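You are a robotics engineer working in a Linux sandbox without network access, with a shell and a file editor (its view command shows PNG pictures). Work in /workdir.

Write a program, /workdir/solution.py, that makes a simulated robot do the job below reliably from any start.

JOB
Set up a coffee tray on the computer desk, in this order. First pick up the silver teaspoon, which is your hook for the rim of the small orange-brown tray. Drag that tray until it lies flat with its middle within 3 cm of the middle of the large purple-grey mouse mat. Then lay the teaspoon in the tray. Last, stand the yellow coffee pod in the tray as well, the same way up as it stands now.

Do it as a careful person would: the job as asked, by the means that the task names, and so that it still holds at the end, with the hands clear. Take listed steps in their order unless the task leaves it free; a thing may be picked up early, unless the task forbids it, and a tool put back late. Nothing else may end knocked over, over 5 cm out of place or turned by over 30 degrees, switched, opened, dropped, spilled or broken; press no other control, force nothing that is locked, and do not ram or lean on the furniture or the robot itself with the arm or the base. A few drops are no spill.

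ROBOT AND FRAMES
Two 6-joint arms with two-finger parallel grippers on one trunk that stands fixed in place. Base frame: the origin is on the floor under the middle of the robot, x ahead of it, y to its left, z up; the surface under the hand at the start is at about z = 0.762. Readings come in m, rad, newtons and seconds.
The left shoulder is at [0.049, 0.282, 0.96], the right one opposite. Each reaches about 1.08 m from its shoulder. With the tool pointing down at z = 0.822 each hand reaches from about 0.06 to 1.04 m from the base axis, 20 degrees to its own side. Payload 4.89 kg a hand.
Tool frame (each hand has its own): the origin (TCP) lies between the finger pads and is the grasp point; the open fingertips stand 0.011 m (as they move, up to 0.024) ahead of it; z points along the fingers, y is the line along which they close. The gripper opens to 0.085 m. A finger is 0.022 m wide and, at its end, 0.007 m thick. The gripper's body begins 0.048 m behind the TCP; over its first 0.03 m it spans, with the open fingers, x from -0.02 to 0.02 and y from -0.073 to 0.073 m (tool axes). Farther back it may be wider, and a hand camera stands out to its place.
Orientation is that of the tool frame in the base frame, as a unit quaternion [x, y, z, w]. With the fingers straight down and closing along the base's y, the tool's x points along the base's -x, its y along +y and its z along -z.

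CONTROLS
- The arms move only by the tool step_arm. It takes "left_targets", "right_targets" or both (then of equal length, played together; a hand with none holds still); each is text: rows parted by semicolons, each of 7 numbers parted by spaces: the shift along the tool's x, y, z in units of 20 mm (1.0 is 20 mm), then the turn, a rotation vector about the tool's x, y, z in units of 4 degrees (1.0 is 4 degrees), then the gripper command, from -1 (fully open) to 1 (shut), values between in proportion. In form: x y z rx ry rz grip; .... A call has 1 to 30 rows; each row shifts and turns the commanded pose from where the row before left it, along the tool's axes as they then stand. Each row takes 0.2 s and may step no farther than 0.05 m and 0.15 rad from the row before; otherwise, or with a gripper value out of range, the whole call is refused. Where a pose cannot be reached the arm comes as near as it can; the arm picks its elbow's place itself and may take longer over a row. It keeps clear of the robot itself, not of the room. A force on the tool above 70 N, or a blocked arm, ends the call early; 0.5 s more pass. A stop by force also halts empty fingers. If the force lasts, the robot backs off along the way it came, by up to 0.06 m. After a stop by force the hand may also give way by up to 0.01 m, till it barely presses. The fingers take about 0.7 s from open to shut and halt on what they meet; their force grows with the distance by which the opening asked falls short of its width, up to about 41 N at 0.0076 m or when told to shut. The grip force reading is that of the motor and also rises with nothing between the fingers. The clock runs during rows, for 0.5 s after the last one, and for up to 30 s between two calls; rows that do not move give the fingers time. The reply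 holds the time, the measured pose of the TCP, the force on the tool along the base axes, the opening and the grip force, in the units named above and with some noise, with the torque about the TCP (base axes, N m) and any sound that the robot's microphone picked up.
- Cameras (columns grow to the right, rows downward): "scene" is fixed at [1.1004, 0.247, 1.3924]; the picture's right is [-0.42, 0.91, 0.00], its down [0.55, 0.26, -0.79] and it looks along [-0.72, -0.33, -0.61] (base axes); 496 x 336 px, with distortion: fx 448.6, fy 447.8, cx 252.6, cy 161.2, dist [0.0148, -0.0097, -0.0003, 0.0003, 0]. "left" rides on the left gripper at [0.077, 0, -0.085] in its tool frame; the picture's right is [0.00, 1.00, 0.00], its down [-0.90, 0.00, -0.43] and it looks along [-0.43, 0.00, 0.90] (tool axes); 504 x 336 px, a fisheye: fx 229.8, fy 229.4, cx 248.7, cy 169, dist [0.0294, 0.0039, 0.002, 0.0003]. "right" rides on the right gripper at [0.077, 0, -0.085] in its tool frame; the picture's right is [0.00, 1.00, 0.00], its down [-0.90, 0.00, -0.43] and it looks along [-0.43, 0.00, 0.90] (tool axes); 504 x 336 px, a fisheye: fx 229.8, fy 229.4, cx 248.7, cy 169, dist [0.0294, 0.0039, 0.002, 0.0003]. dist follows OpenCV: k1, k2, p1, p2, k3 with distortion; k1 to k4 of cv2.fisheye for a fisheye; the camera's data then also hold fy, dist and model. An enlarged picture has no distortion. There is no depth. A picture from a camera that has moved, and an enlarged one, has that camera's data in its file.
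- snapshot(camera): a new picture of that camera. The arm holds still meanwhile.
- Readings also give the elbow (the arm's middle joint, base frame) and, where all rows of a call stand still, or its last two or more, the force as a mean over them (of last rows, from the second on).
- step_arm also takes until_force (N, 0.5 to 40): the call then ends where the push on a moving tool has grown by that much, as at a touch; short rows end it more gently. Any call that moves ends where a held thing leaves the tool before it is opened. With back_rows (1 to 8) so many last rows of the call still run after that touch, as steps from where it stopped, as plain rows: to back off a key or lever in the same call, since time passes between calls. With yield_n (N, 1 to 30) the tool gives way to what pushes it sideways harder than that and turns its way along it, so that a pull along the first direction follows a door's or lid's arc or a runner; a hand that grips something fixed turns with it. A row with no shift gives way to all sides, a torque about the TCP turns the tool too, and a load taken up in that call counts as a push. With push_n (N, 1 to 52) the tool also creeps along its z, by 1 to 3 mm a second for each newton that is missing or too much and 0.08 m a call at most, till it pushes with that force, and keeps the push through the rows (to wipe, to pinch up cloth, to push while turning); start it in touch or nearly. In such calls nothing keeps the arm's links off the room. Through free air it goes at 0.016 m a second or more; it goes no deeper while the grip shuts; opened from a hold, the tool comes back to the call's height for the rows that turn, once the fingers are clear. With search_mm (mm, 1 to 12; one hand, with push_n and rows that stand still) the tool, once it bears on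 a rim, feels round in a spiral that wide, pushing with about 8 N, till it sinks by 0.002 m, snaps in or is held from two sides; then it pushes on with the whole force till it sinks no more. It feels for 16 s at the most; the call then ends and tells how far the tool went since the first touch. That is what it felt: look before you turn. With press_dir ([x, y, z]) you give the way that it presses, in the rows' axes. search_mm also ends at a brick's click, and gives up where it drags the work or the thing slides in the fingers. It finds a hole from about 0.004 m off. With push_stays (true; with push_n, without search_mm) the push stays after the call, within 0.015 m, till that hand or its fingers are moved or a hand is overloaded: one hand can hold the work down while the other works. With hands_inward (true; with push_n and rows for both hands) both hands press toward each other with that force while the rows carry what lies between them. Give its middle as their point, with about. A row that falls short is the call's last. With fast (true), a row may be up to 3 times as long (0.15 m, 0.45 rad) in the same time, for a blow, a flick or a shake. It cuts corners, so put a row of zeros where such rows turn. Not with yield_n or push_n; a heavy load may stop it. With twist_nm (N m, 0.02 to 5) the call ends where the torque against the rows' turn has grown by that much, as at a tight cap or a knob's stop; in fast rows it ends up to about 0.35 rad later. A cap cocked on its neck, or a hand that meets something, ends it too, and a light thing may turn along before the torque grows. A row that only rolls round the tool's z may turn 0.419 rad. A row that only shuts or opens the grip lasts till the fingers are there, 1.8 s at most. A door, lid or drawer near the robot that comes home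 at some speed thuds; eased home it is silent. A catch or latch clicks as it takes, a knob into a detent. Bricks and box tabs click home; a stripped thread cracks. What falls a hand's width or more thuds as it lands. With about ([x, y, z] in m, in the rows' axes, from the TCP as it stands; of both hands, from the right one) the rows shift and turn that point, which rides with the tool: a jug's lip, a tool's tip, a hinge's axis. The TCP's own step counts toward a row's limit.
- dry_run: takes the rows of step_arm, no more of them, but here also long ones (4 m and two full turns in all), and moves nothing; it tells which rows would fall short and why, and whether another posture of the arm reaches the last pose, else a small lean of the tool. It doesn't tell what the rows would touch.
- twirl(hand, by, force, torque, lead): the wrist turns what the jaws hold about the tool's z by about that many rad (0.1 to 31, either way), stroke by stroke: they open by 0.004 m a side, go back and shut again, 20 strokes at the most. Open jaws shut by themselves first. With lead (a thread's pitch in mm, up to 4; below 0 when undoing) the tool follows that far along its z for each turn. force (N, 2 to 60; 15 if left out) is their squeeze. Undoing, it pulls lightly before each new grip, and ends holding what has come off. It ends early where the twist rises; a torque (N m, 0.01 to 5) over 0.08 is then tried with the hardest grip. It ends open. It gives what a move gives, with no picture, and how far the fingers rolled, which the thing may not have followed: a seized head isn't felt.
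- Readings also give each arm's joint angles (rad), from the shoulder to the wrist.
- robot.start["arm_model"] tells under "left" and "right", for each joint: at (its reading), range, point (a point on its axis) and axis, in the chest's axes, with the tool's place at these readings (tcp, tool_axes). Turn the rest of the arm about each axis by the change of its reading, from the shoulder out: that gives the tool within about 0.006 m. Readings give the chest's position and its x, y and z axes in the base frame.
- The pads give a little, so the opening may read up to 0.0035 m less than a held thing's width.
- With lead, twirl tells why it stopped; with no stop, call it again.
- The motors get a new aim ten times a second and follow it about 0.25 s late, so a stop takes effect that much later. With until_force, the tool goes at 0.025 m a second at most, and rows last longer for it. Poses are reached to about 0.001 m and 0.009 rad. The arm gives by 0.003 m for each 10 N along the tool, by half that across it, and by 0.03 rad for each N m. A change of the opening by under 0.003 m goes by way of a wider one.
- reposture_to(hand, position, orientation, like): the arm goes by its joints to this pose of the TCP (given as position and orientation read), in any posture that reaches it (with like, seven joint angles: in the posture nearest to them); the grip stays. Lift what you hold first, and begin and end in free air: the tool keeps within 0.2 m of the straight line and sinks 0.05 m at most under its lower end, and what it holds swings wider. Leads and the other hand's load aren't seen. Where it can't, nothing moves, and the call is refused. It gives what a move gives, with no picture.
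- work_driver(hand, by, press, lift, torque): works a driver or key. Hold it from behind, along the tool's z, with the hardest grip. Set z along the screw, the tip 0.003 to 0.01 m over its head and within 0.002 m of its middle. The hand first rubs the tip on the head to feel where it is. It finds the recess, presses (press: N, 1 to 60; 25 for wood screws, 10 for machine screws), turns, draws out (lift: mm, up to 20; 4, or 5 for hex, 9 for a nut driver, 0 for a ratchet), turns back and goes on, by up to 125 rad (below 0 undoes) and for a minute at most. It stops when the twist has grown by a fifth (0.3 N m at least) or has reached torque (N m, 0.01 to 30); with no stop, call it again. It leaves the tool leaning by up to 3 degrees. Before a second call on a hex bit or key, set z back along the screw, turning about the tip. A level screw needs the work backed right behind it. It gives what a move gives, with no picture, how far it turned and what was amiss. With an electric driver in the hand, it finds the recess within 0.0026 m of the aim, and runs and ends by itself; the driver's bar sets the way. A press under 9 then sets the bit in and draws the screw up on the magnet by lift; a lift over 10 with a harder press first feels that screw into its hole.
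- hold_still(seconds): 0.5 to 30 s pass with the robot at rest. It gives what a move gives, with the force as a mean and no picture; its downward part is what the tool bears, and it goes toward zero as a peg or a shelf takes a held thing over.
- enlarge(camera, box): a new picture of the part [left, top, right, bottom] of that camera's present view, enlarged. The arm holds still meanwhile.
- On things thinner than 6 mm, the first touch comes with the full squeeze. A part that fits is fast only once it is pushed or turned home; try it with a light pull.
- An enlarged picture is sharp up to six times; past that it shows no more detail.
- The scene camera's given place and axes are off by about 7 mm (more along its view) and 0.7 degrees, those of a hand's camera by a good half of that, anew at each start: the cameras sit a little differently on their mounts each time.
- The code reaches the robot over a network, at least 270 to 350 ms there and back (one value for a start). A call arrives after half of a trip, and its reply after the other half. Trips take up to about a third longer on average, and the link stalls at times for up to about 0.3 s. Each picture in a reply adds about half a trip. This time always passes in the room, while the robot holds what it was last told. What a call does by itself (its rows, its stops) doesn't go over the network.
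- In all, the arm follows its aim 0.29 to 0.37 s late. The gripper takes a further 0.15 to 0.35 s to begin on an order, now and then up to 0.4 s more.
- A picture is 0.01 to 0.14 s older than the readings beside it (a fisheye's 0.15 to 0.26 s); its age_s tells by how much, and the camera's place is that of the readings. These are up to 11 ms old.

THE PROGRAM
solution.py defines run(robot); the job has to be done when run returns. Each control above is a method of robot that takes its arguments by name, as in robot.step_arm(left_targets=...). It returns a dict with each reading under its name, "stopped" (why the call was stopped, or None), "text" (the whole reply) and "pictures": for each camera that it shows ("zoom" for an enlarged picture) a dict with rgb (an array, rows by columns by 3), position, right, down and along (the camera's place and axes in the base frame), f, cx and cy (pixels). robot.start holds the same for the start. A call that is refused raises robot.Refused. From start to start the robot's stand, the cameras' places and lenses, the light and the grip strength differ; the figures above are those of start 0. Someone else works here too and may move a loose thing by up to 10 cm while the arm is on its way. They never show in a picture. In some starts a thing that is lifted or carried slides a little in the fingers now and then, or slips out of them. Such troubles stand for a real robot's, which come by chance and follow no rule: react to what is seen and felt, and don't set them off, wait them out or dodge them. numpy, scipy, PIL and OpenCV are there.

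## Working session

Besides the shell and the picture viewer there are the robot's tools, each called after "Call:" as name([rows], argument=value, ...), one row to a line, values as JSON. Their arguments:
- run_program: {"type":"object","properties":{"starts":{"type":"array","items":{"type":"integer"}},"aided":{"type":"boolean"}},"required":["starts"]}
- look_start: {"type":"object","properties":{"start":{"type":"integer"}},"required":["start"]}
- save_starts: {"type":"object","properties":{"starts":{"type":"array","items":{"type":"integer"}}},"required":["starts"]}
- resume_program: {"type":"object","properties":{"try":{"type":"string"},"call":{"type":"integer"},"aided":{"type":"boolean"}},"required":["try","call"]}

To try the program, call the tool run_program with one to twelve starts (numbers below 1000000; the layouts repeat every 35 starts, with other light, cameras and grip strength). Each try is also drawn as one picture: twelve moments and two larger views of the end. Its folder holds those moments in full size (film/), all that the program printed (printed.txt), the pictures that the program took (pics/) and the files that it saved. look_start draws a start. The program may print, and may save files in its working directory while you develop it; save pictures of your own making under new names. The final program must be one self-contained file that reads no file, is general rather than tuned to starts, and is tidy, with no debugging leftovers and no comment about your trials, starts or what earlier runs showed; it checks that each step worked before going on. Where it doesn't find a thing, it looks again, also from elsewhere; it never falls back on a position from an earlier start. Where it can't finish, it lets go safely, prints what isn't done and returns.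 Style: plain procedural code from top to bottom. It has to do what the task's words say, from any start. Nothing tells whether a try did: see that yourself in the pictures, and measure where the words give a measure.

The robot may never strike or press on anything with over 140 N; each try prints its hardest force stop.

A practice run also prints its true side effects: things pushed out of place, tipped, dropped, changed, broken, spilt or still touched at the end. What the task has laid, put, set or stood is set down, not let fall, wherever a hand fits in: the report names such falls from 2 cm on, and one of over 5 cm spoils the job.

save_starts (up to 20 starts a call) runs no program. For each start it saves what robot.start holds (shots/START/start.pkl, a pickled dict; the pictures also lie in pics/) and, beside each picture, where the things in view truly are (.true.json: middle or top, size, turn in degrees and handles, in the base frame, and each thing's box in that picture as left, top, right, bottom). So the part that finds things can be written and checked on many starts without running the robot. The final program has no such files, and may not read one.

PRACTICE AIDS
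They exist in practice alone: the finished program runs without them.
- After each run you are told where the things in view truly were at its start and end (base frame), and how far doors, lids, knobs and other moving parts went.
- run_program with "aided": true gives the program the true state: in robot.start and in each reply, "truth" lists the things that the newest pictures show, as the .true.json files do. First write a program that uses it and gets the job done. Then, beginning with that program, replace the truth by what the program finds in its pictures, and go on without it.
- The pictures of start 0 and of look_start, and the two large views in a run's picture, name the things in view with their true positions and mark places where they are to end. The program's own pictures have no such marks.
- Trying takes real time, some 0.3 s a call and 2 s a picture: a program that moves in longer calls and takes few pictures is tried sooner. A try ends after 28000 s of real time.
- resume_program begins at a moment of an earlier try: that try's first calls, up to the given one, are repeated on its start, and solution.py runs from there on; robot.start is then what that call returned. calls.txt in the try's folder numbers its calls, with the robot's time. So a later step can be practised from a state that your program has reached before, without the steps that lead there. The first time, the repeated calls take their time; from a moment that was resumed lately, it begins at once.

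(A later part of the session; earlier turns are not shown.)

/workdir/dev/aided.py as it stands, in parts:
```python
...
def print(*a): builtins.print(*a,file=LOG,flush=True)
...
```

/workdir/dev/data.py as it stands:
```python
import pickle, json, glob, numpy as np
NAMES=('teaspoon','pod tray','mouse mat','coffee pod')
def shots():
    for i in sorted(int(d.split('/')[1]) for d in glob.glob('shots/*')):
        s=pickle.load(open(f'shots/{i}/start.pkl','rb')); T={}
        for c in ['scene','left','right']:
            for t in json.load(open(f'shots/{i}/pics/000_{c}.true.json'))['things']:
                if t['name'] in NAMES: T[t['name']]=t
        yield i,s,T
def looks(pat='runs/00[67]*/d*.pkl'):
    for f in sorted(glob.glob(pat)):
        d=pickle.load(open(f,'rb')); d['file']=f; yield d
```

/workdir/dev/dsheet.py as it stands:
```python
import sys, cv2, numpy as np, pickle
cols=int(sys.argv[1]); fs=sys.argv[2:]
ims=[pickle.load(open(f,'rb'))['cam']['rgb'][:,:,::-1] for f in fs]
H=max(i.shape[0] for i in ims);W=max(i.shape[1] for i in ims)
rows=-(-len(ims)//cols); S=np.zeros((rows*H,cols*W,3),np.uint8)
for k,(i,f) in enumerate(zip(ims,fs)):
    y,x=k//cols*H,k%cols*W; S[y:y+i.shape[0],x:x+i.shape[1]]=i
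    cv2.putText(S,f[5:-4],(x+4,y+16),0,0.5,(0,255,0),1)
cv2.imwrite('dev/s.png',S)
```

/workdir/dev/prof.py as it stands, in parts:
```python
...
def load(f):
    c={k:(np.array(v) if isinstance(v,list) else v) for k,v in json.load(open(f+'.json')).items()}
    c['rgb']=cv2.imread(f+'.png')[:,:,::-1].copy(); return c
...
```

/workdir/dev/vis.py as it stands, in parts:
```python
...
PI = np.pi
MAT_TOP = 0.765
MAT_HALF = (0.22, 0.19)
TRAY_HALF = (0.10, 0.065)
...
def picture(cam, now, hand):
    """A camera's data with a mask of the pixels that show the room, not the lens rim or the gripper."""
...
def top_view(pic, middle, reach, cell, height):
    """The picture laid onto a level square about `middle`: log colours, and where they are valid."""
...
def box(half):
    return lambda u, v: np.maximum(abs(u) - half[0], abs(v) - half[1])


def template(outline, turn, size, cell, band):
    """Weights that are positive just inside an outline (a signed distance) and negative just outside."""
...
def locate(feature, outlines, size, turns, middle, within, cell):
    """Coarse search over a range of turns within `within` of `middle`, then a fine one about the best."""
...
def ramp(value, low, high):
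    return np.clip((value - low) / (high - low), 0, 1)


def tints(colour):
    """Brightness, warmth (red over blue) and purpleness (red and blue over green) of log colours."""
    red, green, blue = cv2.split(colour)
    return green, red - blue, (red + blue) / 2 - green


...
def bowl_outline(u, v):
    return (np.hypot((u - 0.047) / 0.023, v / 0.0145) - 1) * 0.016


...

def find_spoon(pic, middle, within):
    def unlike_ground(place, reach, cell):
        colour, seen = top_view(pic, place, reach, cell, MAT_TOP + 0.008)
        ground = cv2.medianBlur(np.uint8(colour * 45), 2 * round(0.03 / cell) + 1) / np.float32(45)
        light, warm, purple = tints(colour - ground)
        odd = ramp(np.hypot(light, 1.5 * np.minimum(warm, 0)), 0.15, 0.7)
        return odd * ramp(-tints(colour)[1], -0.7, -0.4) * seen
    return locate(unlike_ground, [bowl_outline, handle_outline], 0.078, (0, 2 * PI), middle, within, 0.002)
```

View /workdir/dev/s.png

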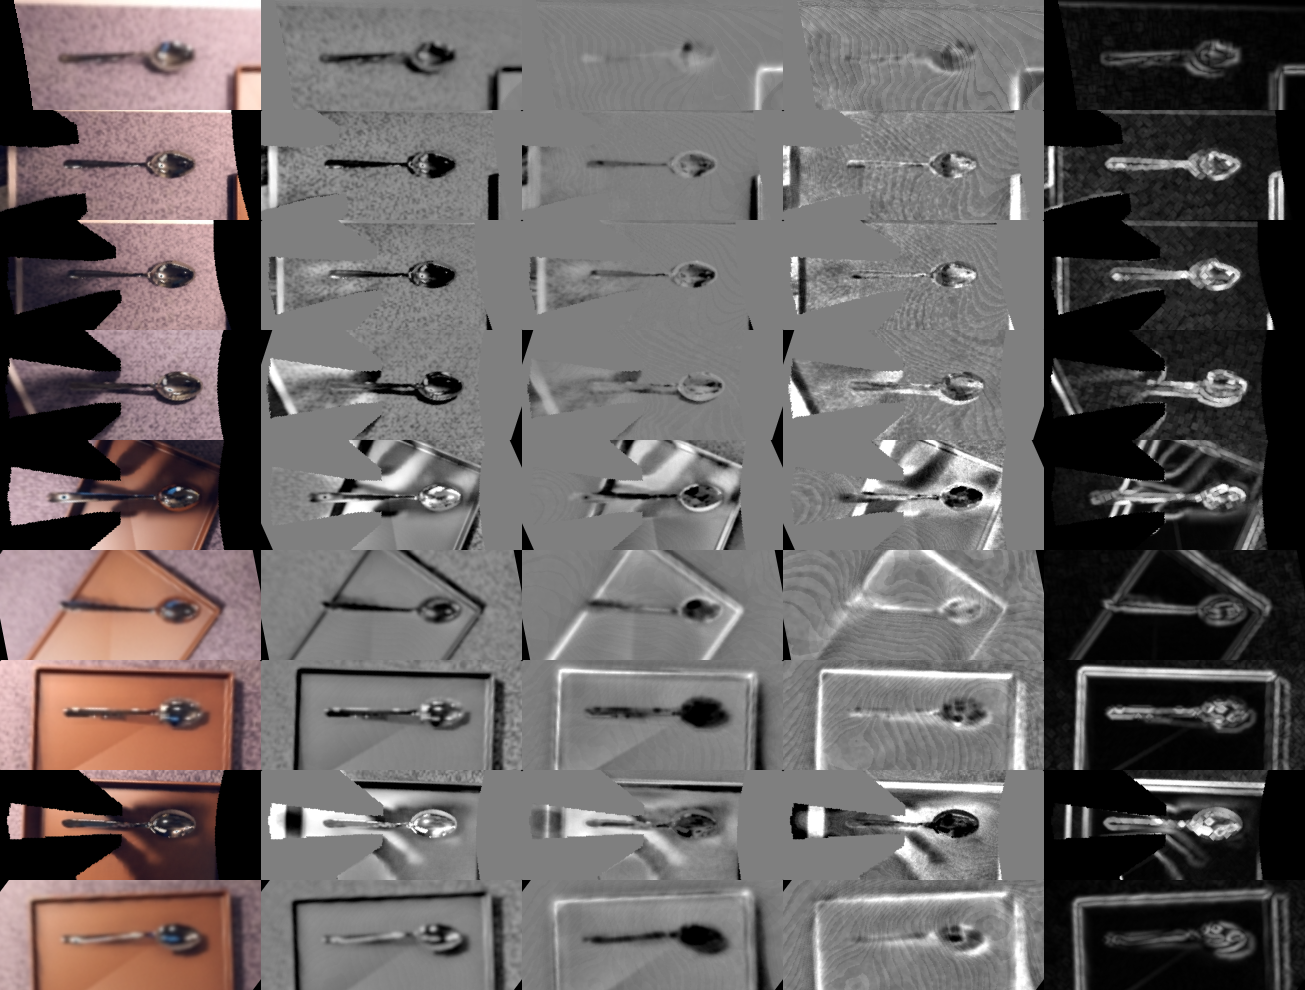

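```bash
cd /workdir && cat > dev/t_sp3.py <<'E'
import sys,time; sys.path.insert(0,'dev')
from vis import *; from data import *
cv2.setNumThreads(1)
cases=[d for d in looks() if d['name']=='left' and d['tag'] in('over','overspoon','atspoon','laid','end','relook','released') and d['now']['left_gripper_width']>0.015 or d['file'].endswith('start5/d27_relook.pkl')]
cell=0.002
def grid(mid,n): 
    t=(np.arange(n)-n//2)*cell; return np.meshgrid(mid[0]+t,mid[1]+t)
def feats(d,mid,reach):
    pic=picture(d['cam'],d['now'],'left')
    c,seen=top_view(pic,mid,reach,cell/2,MAT_TOP+0.008)
    g=cv2.morphologyEx(c[...,1],cv2.MORPH_GRADIENT,np.ones((3,3)))
    n=2*round(reach/cell)+1; sm=lambda a: cv2.resize(a,(n,n),interpolation=cv2.INTER_AREA)
    c,seen,g=sm(c),np.float32(sm(seen)>0.99),sm(g)
    ground = cv2.medianBlur(np.uint8(c * 45), 2 * round(0.03 / cell) + 1) / np.float32(45)
    l,w,p=tints(c-ground); W=tints(c)[1]; P=tints(c)[2]
    x,y=grid(mid,n); T=d['truth']; t=T['pod tray']; a=np.radians(t['yaw']); dx,dy=x-t['centre'][0],y-t['centre'][1]
    rim=np.float32(abs(box(TRAY_HALF)(dx*np.cos(a)+dy*np.sin(a),dy*np.cos(a)-dx*np.sin(a)))>0.009)
    t=T['mouse mat']; a=np.radians(t['yaw']); dx,dy=x-t['centre'][0],y-t['centre'][1]
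    mat=np.float32(box(MAT_HALF)(dx*np.cos(a)+dy*np.sin(a),dy*np.cos(a)-dx*np.sin(a))<-0.006)
    g0=np.median(g[seen*mat>0])
    return dict(l=l,w=w,p=p,W=W,P=P,g=g,g0=g0,seen=seen,rim=rim,mat=mat)
def busy(f): return ramp(f['g']/(f['g0']+0.03),1.2,3)
V={
 'old':lambda f:ramp(np.hypot(f['l'],1.5*np.minimum(f['w'],0)),.15,.7)*ramp(-f['W'],-.7,-.4),
 'busy':lambda f:busy(f),
 'busy*nw':lambda f:busy(f)*ramp(-f['w'],-.3,-.1)*ramp(f['P'],-.25,-.1),
 'mix':lambda f:0.5*(busy(f)+ramp(np.hypot(f['l'],1.5*np.minimum(f['w'],0)),.15,.7))*ramp(-f['w'],-.3,-.1)*ramp(f['P'],-.25,-.1),
 'mixrim':lambda f:0.5*(busy(f)+ramp(np.hypot(f['l'],1.5*np.minimum(f['w'],0)),.15,.7))*ramp(-f['w'],-.3,-.1)*ramp(f['P'],-.25,-.1)*f['rim'],
}
def seg(a,b,r): return lambda u,v: np.hypot(u-np.clip(u,a,b),v)-r
def hand_t(turn,a,b,side):
    t=np.arange(-39,40,dtype=np.float32)*cell; x,y=np.meshgrid(t,t); u,v=x*np.cos(turn)+y*np.sin(turn),y*np.cos(turn)-x*np.sin(turn)
    al=ramp(np.minimum(u-a,b-u),-0.001,0.001); i=al*np.exp(-(v/0.003)**2); o=al*np.exp(-((v-side*0.011)/0.003)**2)
    return np.float32(i/i.sum()-o/o.sum())
def bowl_t(turn,side):
    t=np.arange(-39,40,dtype=np.float32)*cell; x,y=np.meshgrid(t,t); u,v=x*np.cos(turn)+y*np.sin(turn),y*np.cos(turn)-x*np.sin(turn)
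    d=bowl_outline(u,v); h=ramp(side*v,-0.001,0.001); i=h*ramp(-d,-0.001,0.001); o=h*np.exp(-((d-0.006)/0.003)**2)
    return np.float32(i/i.sum()-o/o.sum())
turns=np.arange(0,2*PI,0.06)
K={'2':[[template(o,t,0.078,cell,0.0024) for o in (bowl_outline,handle_outline)] for t in turns],
   '4':[[bowl_t(t,1),bowl_t(t,-1),hand_t(t,-0.062,0.016,1),hand_t(t,-0.062,0.016,-1)] for t in turns]}
sel=sys.argv[1].split(',')
for vk in sel:
    v,k=vk.split('/'); res={}
    for d in cases:
        t=d['truth']['teaspoon']; mid=np.array(t['centre'][:2]); low=d['tag'] in('atspoon','released','overspoon')
        if low and np.linalg.norm(mid-d['now']['left_position'][:2])>0.04: continue
        within=0.1 if low else 0.25
        if not low: mid=np.array(d['truth']['mouse mat']['centre'][:2])
        f=feats(d,mid,within+0.08); view=np.float32(V[v](f)*f['seen']); n=len(view); x,y=grid(mid,n)
        r=np.hypot(x-t['centre'][0],y-t['centre'][1]); ok=np.maximum(abs(x-mid[0]),abs(y-mid[1]))<within
        tr=fa=fm=0
        for turn,ks in zip(turns,K[k]):
            s=np.maximum([cv2.filter2D(view,-1,q,borderType=cv2.BORDER_CONSTANT) for q in ks],0).prod(0)**(1/len(ks))
            da=abs((turn-np.radians(t['yaw'])+PI)%(2*PI)-PI)
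            if da<0.1: tr=max(tr,s[r<0.012].max())
            m=ok&((r>0.03)|(da>0.5)); fa=max(fa,s[m].max()); fm=max(fm,s[m&(f['mat']>0)].max())
        res.setdefault(d['tag'],[]).append((tr,fa,fm))
    print(vk,' | '.join('%s %.2f/%.2f(%.2f) r%.2f'%(t,min(a[0] for a in x),max(a[1] for a in x),max(a[2] for a in x),min(a[0]/a[1] for a in x)) for t,x in sorted(res.items())),flush=True)
E
python dev/t_sp3.py old/2,old/4,busy/2,busy/4,mix/2 & python dev/t_sp3.py 'busy*nw/4,mix/4,mixrim/4,mixrim/2'; wait
```

```text
old/2 atspoon 0.29/0.39(0.39) r0.84 | end 0.52/0.43(0.43) r1.33 | laid 0.52/0.39(0.39) r1.41 | over 0.46/0.43(0.43) r1.11 | overspoon 0.37/0.47(0.47) r1.11 | released 0.32/0.43(0.43) r0.90 | relook 0.45/0.33(0.29) r1.38
busy*nw/4 atspoon 0.48/0.54(0.54) r1.07 | end 0.57/0.49(0.49) r1.23 | laid 0.55/0.52(0.52) r1.12 | over 0.45/0.55(0.48) r0.91 | overspoon 0.30/0.54(0.54) r0.71 | released 0.64/0.46(0.46) r1.53 | relook 0.75/0.57(0.57) r1.33
old/4 atspoon 0.32/0.48(0.48) r0.67 | end 0.73/0.67(0.67) r1.08 | laid 0.72/0.58(0.58) r1.31 | over 0.56/0.54(0.54) r1.06 | overspoon 0.44/0.58(0.58) r0.77 | released 0.49/0.55(0.55) r0.95 | relook 0.61/0.44(0.41) r1.37
mix/4 atspoon 0.38/0.48(0.48) r0.93 | end 0.65/0.47(0.47) r1.46 | laid 0.65/0.54(0.54) r1.29 | over 0.48/0.49(0.49) r1.09 | overspoon 0.32/0.51(0.51) r0.70 | released 0.49/0.46(0.46) r1.23 | relook 0.71/0.49(0.49) r1.46
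busy/2 atspoon 0.33/0.49(0.49) r0.86 | end 0.43/0.50(0.50) r0.94 | laid 0.46/0.49(0.49) r1.01 | over 0.43/0.49(0.49) r0.92 | overspoon 0.25/0.50(0.50) r0.53 | released 0.49/0.36(0.36) r1.36 | relook 0.56/0.52(0.52) r1.06
mixrim/4 atspoon 0.39/0.43(0.43) r0.90 | end 0.65/0.43(0.43) r1.52 | laid 0.65/0.43(0.43) r1.55 | over 0.48/0.40(0.38) r1.36 | overspoon 0.27/0.48(0.48) r0.70 | released 0.49/0.34(0.34) r1.72 | relook 0.73/0.46(0.46) r1.57
busy/4 atspoon 0.46/0.57(0.57) r0.82 | end 0.57/0.59(0.59) r1.00 | laid 0.55/0.59(0.59) r0.94 | over 0.45/0.64(0.64) r0.79 | overspoon 0.34/0.62(0.62) r0.55 | released 0.64/0.50(0.50) r1.43 | relook 0.71/0.58(0.58) r1.24
mixrim/2 atspoon 0.31/0.32(0.32) r1.02 | end 0.46/0.34(0.34) r1.53 | laid 0.47/0.32(0.32) r1.64 | over 0.34/0.32(0.29) r1.15 | overspoon 0.31/0.34(0.34) r1.06 | released 0.36/0.27(0.27) r1.65 | relook 0.54/0.37(0.31) r1.45
mix/2 atspoon 0.31/0.36(0.36) r1.14 | end 0.46/0.34(0.34) r1.48 | laid 0.47/0.36(0.36) r1.37 | over 0.34/0.35(0.35) r0.95 | overspoon 0.33/0.39(0.39) r1.01 | released 0.36/0.32(0.32) r1.15 | relook 0.53/0.37(0.33) r1.42
```

```bash
cd /workdir && python - <<'E'
s=open('dev/t_sp3.py').read()
s=s.replace("s=np.maximum([cv2.filter2D(view,-1,q,borderType=cv2.BORDER_CONSTANT) for q in ks],0).prod(0)**(1/len(ks))","s=np.min([cv2.filter2D(view,-1,q,borderType=cv2.BORDER_CONSTANT) for q in ks],0)")
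s=s.replace("append((tr,fa,fm))","append((tr,fa,fm,d['file'][9:19]))")
s=s.replace("for t,x in sorted(res.items())),flush=True)","for t,x in sorted(res.items())),flush=True)\n    al=sorted(sum(res.values(),[]),key=lambda a:a[0]/a[1]); print('     ',['%s %.2f %.2f'%(a[3],a[0],a[1]) for a in al[:7]])")
s=s.replace("sel=sys","""def both(t,a,b): return (hand_t(t,a,b,1)+hand_t(t,a,b,-1))/2
K['3']=[[(bowl_t(t,1)+bowl_t(t,-1))/2,both(t,-0.062,-0.022),both(t,-0.022,0.016)] for t in turns]
K['5']=[[bowl_t(t,1),bowl_t(t,-1),both(t,-0.062,-0.022),both(t,-0.022,0.016)] for t in turns]
sel=sys""")
open('dev/t_sp3.py','w').write(s)
E
python dev/t_sp3.py mixrim/2,mixrim/3,mixrim/5 & python dev/t_sp3.py 'mix/3,mix/5,mixrim/4'; wait
```

```text
mixrim/2 atspoon 0.22/0.31(0.31) r1.04 | end 0.44/0.27(0.27) r1.97 | laid 0.47/0.31(0.26) r1.79 | over 0.30/0.26(0.22) r1.14 | overspoon 0.26/0.34(0.34) r1.05 | released 0.29/0.21(0.21) r1.65 | relook 0.51/0.36(0.26) r1.40
mix/3 atspoon 0.24/0.43(0.43) r0.85 | end 0.59/0.37(0.37) r1.70 | laid 0.61/0.37(0.37) r1.68 | over 0.40/0.37(0.37) r1.16 | overspoon 0.23/0.45(0.45) r0.80 | released 0.41/0.39(0.39) r1.07 | relook 0.64/0.40(0.40) r1.62
      ['start5/d04 0.22 0.22', 'start5/d28 0.35 0.34', 'start5/d29 0.33 0.31', 'start3/d36 0.26 0.23', 'start2/d00 0.30 0.26', 'start3/d38 0.33 0.29', 'start3/d37 0.30 0.24']
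mixrim/3 atspoon 0.24/0.40(0.40) r0.81 | end 0.59/0.35(0.35) r1.70 | laid 0.61/0.37(0.37) r1.68 | over 0.40/0.36(0.34) r1.16 | overspoon 0.14/0.42(0.42) r0.64 | released 0.41/0.26(0.26) r1.75 | relook 0.68/0.40(0.40) r1.70
      ['start3/d36 0.23 0.29', 'start5/d24 0.36 0.43', 'start5/d04 0.24 0.27', 'start3/d37 0.25 0.28', 'start5/d20 0.39 0.43', 'start3/d67 0.39 0.40', 'start3/d68 0.35 0.34']
mix/5 atspoon 0.23/0.41(0.41) r0.85 | end 0.56/0.35(0.35) r1.65 | laid 0.57/0.36(0.36) r1.61 | over 0.38/0.36(0.36) r1.19 | overspoon 0.23/0.45(0.45) r0.82 | released 0.39/0.38(0.38) r1.04 | relook 0.63/0.38(0.38) r1.65
      ['start3/d36 0.14 0.22', 'start3/d37 0.18 0.24', 'start5/d29 0.32 0.40', 'start5/d04 0.24 0.27', 'start5/d24 0.29 0.30', 'start5/d20 0.37 0.33', 'start3/d69 0.33 0.29']
mixrim/5 atspoon 0.23/0.40(0.40) r0.76 | end 0.56/0.34(0.33) r1.65 | laid 0.57/0.35(0.34) r1.61 | over 0.38/0.35(0.31) r1.19 | overspoon 0.14/0.40(0.40) r0.69 | released 0.39/0.22(0.22) r1.90 | relook 0.66/0.37(0.37) r1.82
      ['start3/d36 0.14 0.21', 'start5/d29 0.30 0.40', 'start5/d04 0.23 0.27', 'start3/d37 0.18 0.20', 'start5/d24 0.29 0.28', 'start3/d69 0.30 0.27', 'start5/d20 0.36 0.31']
      ['start3/d36 0.23 0.29', 'start5/d04 0.23 0.27', 'start5/d24 0.35 0.41', 'start5/d20 0.35 0.40', 'start3/d37 0.25 0.24', 'start5/d18 0.34 0.34', 'start3/d67 0.39 0.38']
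mixrim/4 atspoon 0.30/0.40(0.40) r0.75 | end 0.56/0.32(0.32) r1.87 | laid 0.59/0.37(0.37) r1.71 | over 0.38/0.36(0.30) r1.14 | overspoon 0.16/0.42(0.42) r0.77 | released 0.32/0.21(0.21) r1.51 | relook 0.66/0.39(0.39) r1.70
      ['start5/d29 0.30 0.40', 'start3/d36 0.16 0.21', 'start3/d37 0.17 0.20', 'start3/d38 0.36 0.38', 'start3/d68 0.23 0.23', 'start3/d67 0.24 0.24', 'start2/d00 0.41 0.36']
```

```bash
cd /workdir && python dev/dsheet.py 3 runs/007_start3/d{36,37,67,68}*.pkl runs/007_start5/d{03,04,18,28,29}*.pkl; python - <<'E'
import sys; sys.path.insert(0,'dev')
from data import *
for f in ['3/d36','3/d37','3/d67','5/d04','5/d28']:
    d=next(looks('runs/007_start'+f+'*')); t=d['truth']['teaspoon']; print(f,t['centre'],t['yaw'],t['tilt'],d['now']['left_position'])
E
```

```text
3/d36 [0.597, -0.075, 0.78] 140.0 20 [0.6056, -0.0777, 0.8625]
3/d37 [0.597, -0.075, 0.78] 140.0 20 [0.6147, -0.0903, 0.8585]
3/d67 [0.601, -0.085, 0.781] 139.0 19 [0.6078, -0.0801, 0.8601]
5/d04 [0.462, -0.016, 0.772] -18.0 5 [0.4422, -0.0082, 0.7964]
5/d28 [0.633, 0.036, 0.777] 101.0 176 [0.6398, 0.0159, 0.8588]
```

View /workdir/dev/s.png

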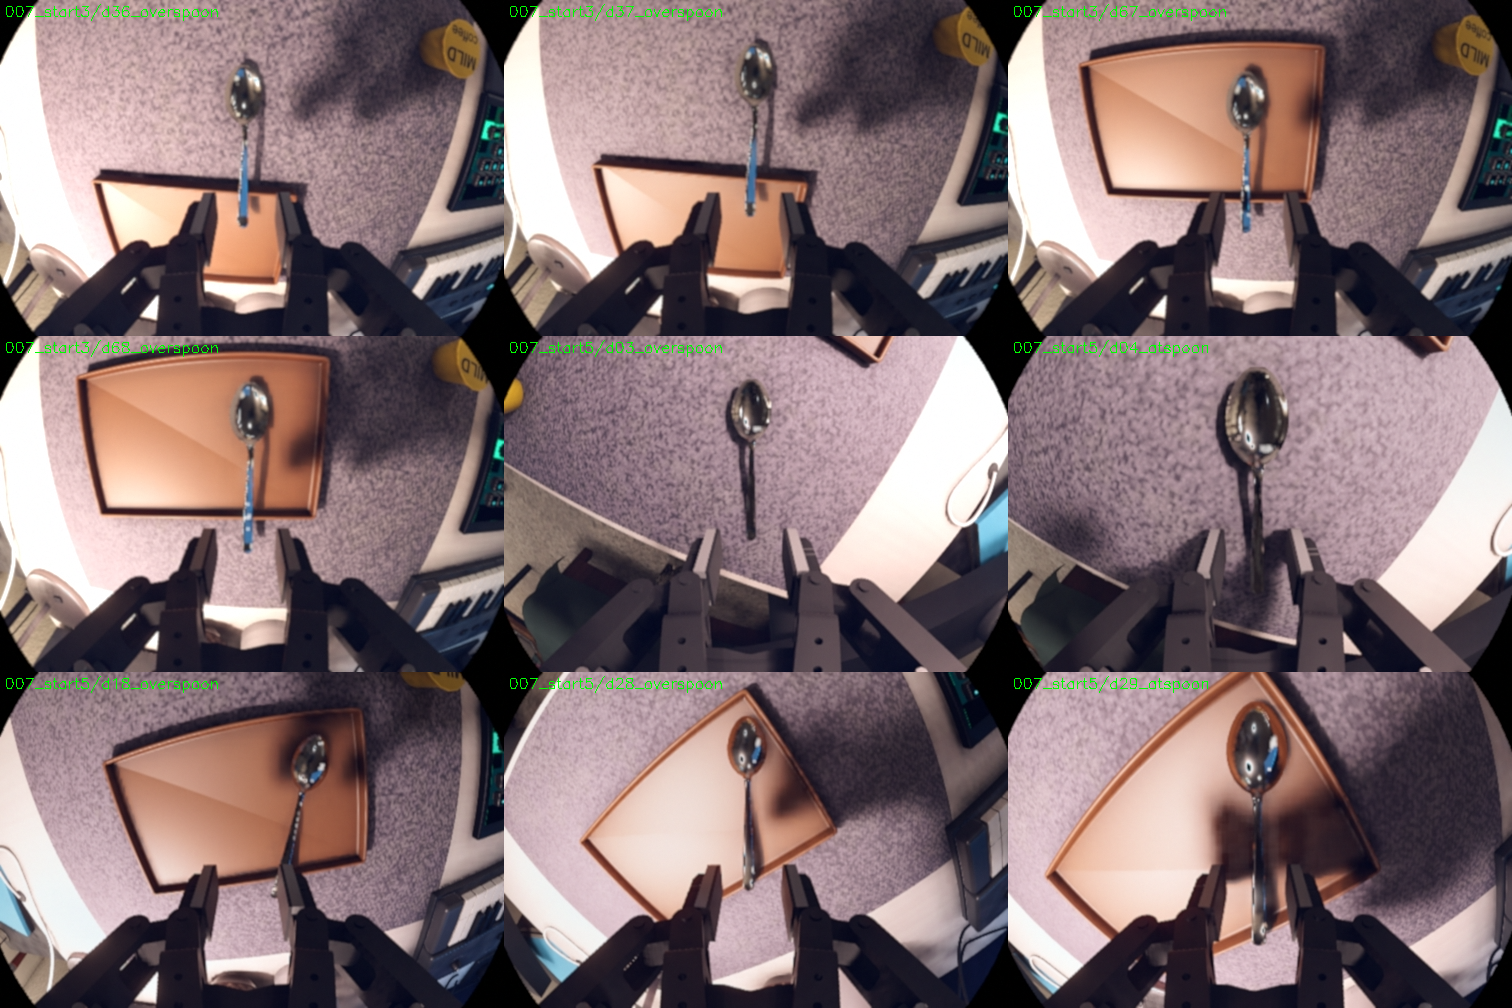

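```bash
cd /workdir && python - <<'E'
s=open('dev/vis.py').read()
s=s[:s.index('def find_spoon')]+'''def find_spoon(pic, middle, within, tray, turns=(0, 2 * PI)):
    def shiny(place, reach, cell):
        colour, seen = top_view(pic, place, reach, 0.001, MAT_TOP + 0.008)
        busy = cv2.morphologyEx(colour[..., 1], cv2.MORPH_GRADIENT, np.ones((3, 3)))
        shape = (2 * round(reach / cell) + 1,) * 2
        colour, seen, busy = (cv2.resize(a, shape, interpolation=cv2.INTER_AREA) for a in (colour, seen, busy))
        ground = cv2.medianBlur(np.uint8(colour * 45), 2 * round(0.03 / cell) + 1) / np.float32(45)
        light, warm, _ = tints(colour - ground)
        usual = np.median(busy[seen > 0]) if seen.any() else 0
        odd = ramp(busy / (usual + 0.03), 1.2, 3) + ramp(np.hypot(light, 1.5 * np.minimum(warm, 0)), 0.15, 0.7)
        neutral = ramp(-warm, -0.3, -0.1) * ramp(tints(colour)[2], -0.25, -0.1)
        x, y = grid(place - tray[0], reach, cell)
        off_rim = abs(box(TRAY_HALF)(*turned(x, y, tray[1]))) > 0.008
        return np.float32(odd / 2 * neutral * off_rim * (seen > 0.99))
    return locate(shiny, [bowl_outline, handle_outline], 0.078, turns, middle, within, 0.002)


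def grid(middle, reach, cell):
    ticks = np.arange(-round(reach / cell), round(reach / cell) + 1) * cell
    return np.meshgrid(middle[0] + ticks, middle[1] + ticks)


def turned(x, y, turn):
    return x * np.cos(turn) + y * np.sin(turn), y * np.cos(turn) - x * np.sin(turn)
'''
open('dev/vis.py','w').write(s)
E
cat > dev/t_sp4.py <<'E'
import sys,time; sys.path.insert(0,'dev')
from vis import *; from data import *
for d in looks(sys.argv[1] if len(sys.argv)>1 else 'runs/00[67]*/d*.pkl'):
    if d['name']!='left' or d['tag'] not in('overspoon','atspoon'): continue
    t=d['truth']['teaspoon']; c=np.array([*t['centre'][:2],0]); p=np.array([*d['now']['left_position'][:2],0])
    T=d['truth']['pod tray']; tray=(np.array([*T['centre'][:2],0]),np.radians(T['yaw'])); pic=picture(d['cam'],d['now'],'left')
    R=Rotation.from_quat(d['now']['left_orientation']).as_matrix(); h=np.arctan2(R[1,0],R[0,0])
    r=find_spoon(pic,p+0.022*R[:,0]*[1,1,0],0.012,tray,(h-0.2,h+0.2)); r2=find_spoon(pic,p,0.11,tray)
    a=np.radians(t['yaw']); e=turned(*(r2[0]-c)[:2]*1000,a); 
    print(d['file'][9:-4].ljust(24),'off %3.0f'%(np.linalg.norm(c-p-0.022*R[:,0]*[1,1,0])*1000),'local %.2f | wide along %5.1f side %5.1f ang %5.1f s %.2f tilt %s'%(r[2],*e,(np.degrees(r2[1]-a)+180)%360-180,r2[2],t['tilt']))
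E
python dev/t_sp4.py
```

```text
start1/d01_overspoon     off   1 local 0.48 | wide along  -5.4 side  -1.1 ang   1.8 s 0.48 tilt 0
start1/d02_atspoon       off   1 local 0.46 | wide along  -4.4 side  -0.2 ang   1.2 s 0.46 tilt 0
start0/d01_overspoon     off   3 local 0.48 | wide along  -9.5 side  -1.3 ang   1.7 s 0.48 tilt 0
start0/d02_atspoon       off   3 local 0.45 | wide along  -7.4 side  -0.6 ang  -0.0 s 0.45 tilt 0
start0/d05_overspoon     off   9 local 0.44 | wide along  -9.4 side  -1.4 ang   0.5 s 0.43 tilt 13
start0/d06_overspoon     off   1 local 0.42 | wide along  -9.0 side  -0.8 ang   1.0 s 0.42 tilt 13
start0/d07_atspoon       off   1 local 0.38 | wide along  -7.3 side  -0.3 ang  -0.1 s 0.38 tilt 13
start2/d01_overspoon     off   2 local 0.53 | wide along -10.8 side  -0.4 ang   1.7 s 0.52 tilt 0
start2/d02_atspoon       off   1 local 0.45 | wide along  -7.7 side   0.1 ang   1.2 s 0.45 tilt 0
start3/d01_overspoon     off   4 local 0.47 | wide along  -4.7 side   1.1 ang   1.7 s 0.47 tilt 0
start3/d02_atspoon       off   3 local 0.42 | wide along  -3.0 side   2.3 ang   0.6 s 0.41 tilt 0
start3/d05_overspoon     off  10 local 0.40 | wide along  -5.7 side   2.0 ang   2.5 s 0.40 tilt 13
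start3/d06_overspoon     off   2 local 0.39 | wide along  -5.4 side   1.1 ang   3.1 s 0.39 tilt 13
start3/d07_atspoon       off   4 local 0.36 | wide along  -0.2 side   2.1 ang   6.0 s 0.36 tilt 13
start3/d36_overspoon     off  14 local 0.32 | wide along   5.4 side  -1.1 ang  -4.8 s 0.32 tilt 20
start3/d37_overspoon     off   1 local 0.36 | wide along   4.1 side  -1.4 ang  -4.8 s 0.36 tilt 20
start3/d38_atspoon       off   1 local 0.30 | wide along   4.2 side  -1.0 ang  -3.7 s 0.30 tilt 20
start3/d67_overspoon     off  22 local 0.45 | wide along   4.3 side  -0.1 ang  -3.8 s 0.45 tilt 19
start3/d68_overspoon     off   2 local 0.45 | wide along   5.7 side  -0.5 ang  -3.8 s 0.45 tilt 19
start3/d69_atspoon       off   1 local 0.36 | wide along   5.1 side  -0.7 ang  -3.3 s 0.36 tilt 19
start4/d01_overspoon     off   0 local 0.48 | wide along  -3.2 side   0.1 ang   1.8 s 0.48 tilt 0
start4/d02_atspoon       off   0 local 0.45 | wide along  -2.1 side   1.2 ang   0.2 s 0.45 tilt 0
start4/d05_overspoon     off   1 local 0.48 | wide along  -2.4 side   0.3 ang   2.4 s 0.48 tilt 0
start4/d06_atspoon       off   1 local 0.43 | wide along   0.0 side   1.7 ang   0.0 s 0.43 tilt 0
start5/d01_overspoon     off   2 local 0.47 | wide along  -3.9 side   1.1 ang   2.3 s 0.47 tilt 0
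start5/d02_atspoon       off  57 local 0.02 | wide along   4.5 side   1.5 ang   3.5 s 0.31 tilt 5
start5/d03_overspoon     off   1 local 0.38 | wide along   2.4 side   0.4 ang   2.9 s 0.39 tilt 5
start5/d04_atspoon       off   1 local 0.26 | wide along  -1.9 side   6.5 ang  -0.6 s 0.26 tilt 5
start5/d18_overspoon     off  39 local 0.04 | wide along   5.2 side   1.8 ang   2.9 s 0.38 tilt 176
start5/d19_overspoon     off   2 local 0.41 | wide along   5.9 side   2.0 ang  -2.3 s 0.41 tilt 176
start5/d20_atspoon       off   2 local 0.32 | wide along   2.3 side   2.4 ang   2.9 s 0.32 tilt 176
start5/d23_overspoon     off   1 local 0.39 | wide along   5.9 side   1.7 ang  -1.8 s 0.39 tilt 176
start5/d24_atspoon       off   2 local 0.33 | wide along   2.5 side   2.3 ang   3.5 s 0.34 tilt 176
start5/d28_overspoon     off   3 local 0.30 | wide along   6.2 side   1.0 ang  -1.1 s 0.30 tilt 176
start5/d29_atspoon       off   2 local 0.28 | wide along  -2.4 side   2.2 ang  -4.0 s 0.28 tilt 176
start7/d01_overspoon     off   2 local 0.48 | wide along  -7.5 side   0.3 ang   1.8 s 0.49 tilt 0
start7/d02_atspoon       off  72 local 0.16 | wide along  -8.9 side  -1.1 ang -174.2 s 0.20 tilt 18
start7/d03_overspoon     off   1 local 0.46 | wide along  -4.5 side   0.1 ang  -1.5 s 0.47 tilt 18
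start7/d04_atspoon       off   2 local 0.36 | wide along  -0.9 side  -1.2 ang  -4.4 s 0.35 tilt 18
```

```bash
cd /workdir && python - <<'E'
import sys; sys.path.insert(0,'dev')
from data import *
import collections
g=collections.defaultdict(list)
for i,s,T in shots():
    g[(tuple(np.round(T['mouse mat']['centre'][:2],2)),tuple(np.round(s['left_position'],2)),tuple(np.round(s['right_position'],2)))].append(i)
for k,v in g.items(): print([tuple(map(float,a)) for a in k],v)
import json
print([(t['name'],t['centre'],t.get('size')) for t in json.load(open('shots/1/pics/000_scene.true.json'))['things']])
E
grep -h -i -E "leaves|left the|lost|slip|heard" runs/00[67]*/log.txt | cut -c1-330 | head; cat runs/007_start4/calls.txt | head -30 | cut -c1-150
```

```text
[(0.59, -0.06), (0.63, 0.24, 1.02), (0.42, -0.22, 1.01)] [0]
[(0.42, 0.37), (0.41, 0.5, 1.06), (0.38, 0.05, 1.09)] [1]
[(0.59, 0.01), (0.65, 0.32, 1.02), (0.44, -0.18, 1.04)] [2]
[(0.59, -0.06), (0.54, 0.15, 1.07), (0.48, -0.29, 1.09)] [3]
[(0.42, 0.37), (0.35, 0.54, 1.04), (0.47, 0.03, 0.99)] [4]
[(0.59, 0.01), (0.52, 0.22, 1.07), (0.42, -0.22, 1.01)] [5]
[(0.59, -0.06), (0.63, 0.22, 1.07), (0.49, -0.27, 1.06)] [6]
[(0.42, 0.37), (0.4, 0.54, 1.06), (0.47, 0.06, 1.08)] [7]
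[(0.59, 0.01), (0.56, 0.23, 1.08), (0.43, -0.2, 1.05)] [8]
[(0.59, -0.06), (0.56, 0.22, 1.04), (0.42, -0.21, 1.06)] [9]
[(0.42, 0.37), (0.47, 0.53, 1.07), (0.56, 0.01, 1.05)] [10]
[(0.59, 0.01), (0.53, 0.19, 1.03), (0.42, -0.21, 1.04)] [11]
[(0.42, 0.37), (0.39, 0.52, 1.08), (0.47, 0.05, 1.03)] [12]
[(0.59, 0.01), (0.63, 0.25, 1.03), (0.45, -0.16, 1.09)] [13]
[(0.42, 0.37), (0.43, 0.58, 1.05), (0.56, 0.0, 1.02)] [14]
[(0.59, 0.01), (0.65, 0.31, 1.0), (0.45, -0.15, 1.06)] [15]
[(0.42, 0.37), (0.37, 0.5, 1.0), (0.47, 0.07, 0.99)] [16]
[(0.59, 0.01), (0.69, 0.24, 1.02), (0.45, -0.16, 1.02)] [17]
[(0.42, 0.37), (0.4, 0.51, 1.05), (0.47, 0.04, 0.98)] [18]
[(0.59, 0.01), (0.61, 0.3, 1.07), (0.43, -0.21, 1.08)] [19]
[(0.42, 0.37), (0.4, 0.45, 0.99), (0.47, 0.08, 1.0)] [20]
[(0.59, 0.01), (0.66, 0.28, 1.06), (0.45, -0.14, 1.0)] [21]
[(0.42, 0.37), (0.48, 0.54, 1.04), (0.56, 0.03, 1.06)] [22]
[(0.59, 0.01), (0.63, 0.24, 1.07), (0.44, -0.17, 1.06)] [23]
[(0.42, 0.37), (0.37, 0.54, 1.08), (0.47, 0.06, 1.07)] [24]
[(0.59, 0.01), (0.64, 0.28, 1.06), (0.45, -0.16, 1.0)] [25]
[(0.42, 0.37), (0.44, 0.52, 1.07), (0.47, 0.05, 1.04)] [26]
[(0.59, 0.01), (0.57, 0.22, 1.01), (0.43, -0.2, 1.01)] [27]
[(0.42, 0.37), (0.5, 0.59, 1.02), (0.47, 0.04, 0.98)] [28]
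[(0.59, 0.01), (0.71, 0.24, 0.99), (0.43, -0.2, 0.99)] [29]
[(0.59, 0.01), (0.61, 0.25, 1.08), (0.45, -0.16, 1.04)] [30]
[(0.59, 0.01), (0.59, 0.3, 0.98), (0.45, -0.16, 1.02)] [31]
[(0.59, 0.01), (0.65, 0.32, 1.06), (0.45, -0.14, 1.05)] [32]
[(0.59, 0.01), (0.58, 0.25, 1.03), (0.45, -0.16, 0.98)] [33]
[(0.59, 0.01), (0.5, 0.25, 1.07), (0.45, -0.15, 1.08)] [34]
[(0.59, -0.06), (0.63, 0.2, 1.04), (0.43, -0.2, 1.05)] [35]
[(0.42, 0.37), (0.41, 0.51, 1.08), (0.56, 0.01, 1.04)] [36]
[(0.59, 0.01), (0.53, 0.28, 1.0), (0.44, -0.18, 1.09)] [37]
[(0.59, -0.06), (0.65, 0.21, 1.02), (0.49, -0.27, 1.07)] [38]
[(0.42, 0.37), (0.37, 0.51, 1.06), (0.47, 0.08, 1.05)] [39]
[('teaspoon', [0.35, 0.21, 0.772], [0.14, 0.029, 0.014]), ('pod tray', [0.525, 0.32, 0.772], [0.2, 0.13, 0.015]), ('mouse mat', [0.415, 0.374, 0.763], [0.44, 0.38, 0.003]), ('coffee pod', [0.31, 0.535, 0.784], [0.048, 0.048, 0.039]), ('desk lamp cord', [0.539, 0.029, 0.842], None), ('plus key', [0.409, 0.642, 0.787], None), ('subtract key', [0.428, 0.643, 0.787], None), ('number pad enter key', [0.371, 0.639, 0.787], None), ('number pad nine key', [0.408, 0.661, 0.787], None), ('number pad six key', [0.389, 0.659, 0.787], None), ('multiply key', [0.427, 0.662, 0.787], None), ('number pad three key', [0.37, 0.658, 0.787], None), ('decimal point key', [0.351, 0.657, 0.787], None), ('number pad eight key', [0.406, 0.68, 0.787], None), ('number pad five key', [0.387, 0.678, 0.787], None), ('divide key', [0.425, 0.681, 0.787], None)]
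go [ 0.6056 -0.0777  0.8625] h 139 t -0 err [-1.   0.7  2.5] F [-0.7, -0.8, -0.5] w 0.034 0.0 t 137.6 ['heard: thud']
go [ 0.6078 -0.0801  0.8601] h 139 t 0 err [ 0.2 -1.7  0.1] F [0.3, -0.7, -0.8] w 0.0341 0.0 t 223.0 ['heard: thud']
go [ 0.6073 -0.007   0.8574] h 126 t 0 err [ 0.4  0.8 -2.6] F [0.4, 0.4, 1.6] w 0.0338 0.1 t 76.0 ['heard: thud']
go [6.335e-01 7.000e-04 8.088e-01] h 85 t -74 err [12.9 -3.8 21.9] F [-0.4, -0.3, -0.4] w 0.0001 22.6 t 101.8 ['the left forearm leant on something, up to 9 N', 'stopped in row 13 (left hand): the held thing left the tool; the commanded pose is now the measured one']
1 4.5 s step_arm
2 7.1 s step_arm
3 7.4 s snapshot
4 13.6 s step_arm
5 13.9 s snapshot
6 15.6 s step_arm
7 15.9 s snapshot
8 18.9 s step_arm
9 20.1 s step_arm
10 21.8 s step_arm
11 23.2 s step_arm
12 23.5 s snapshot
13 24.0 s snapshot
14 25.7 s step_arm
15 26.0 s snapshot
16 27.7 s step_arm
17 28.0 s snapshot
18 31.0 s step_arm
19 32.2 s step_arm
20 34.0 s step_arm
21 35.4 s step_arm
22 35.8 s snapshot
23 36.2 s dry_run
24 36.5 s dry_run
25 42.6 s step_arm
26 43.0 s snapshot
27 43.4 s dry_run
28 43.8 s dry_run
29 45.0 s step_arm
30 45.3 s snapshot
```

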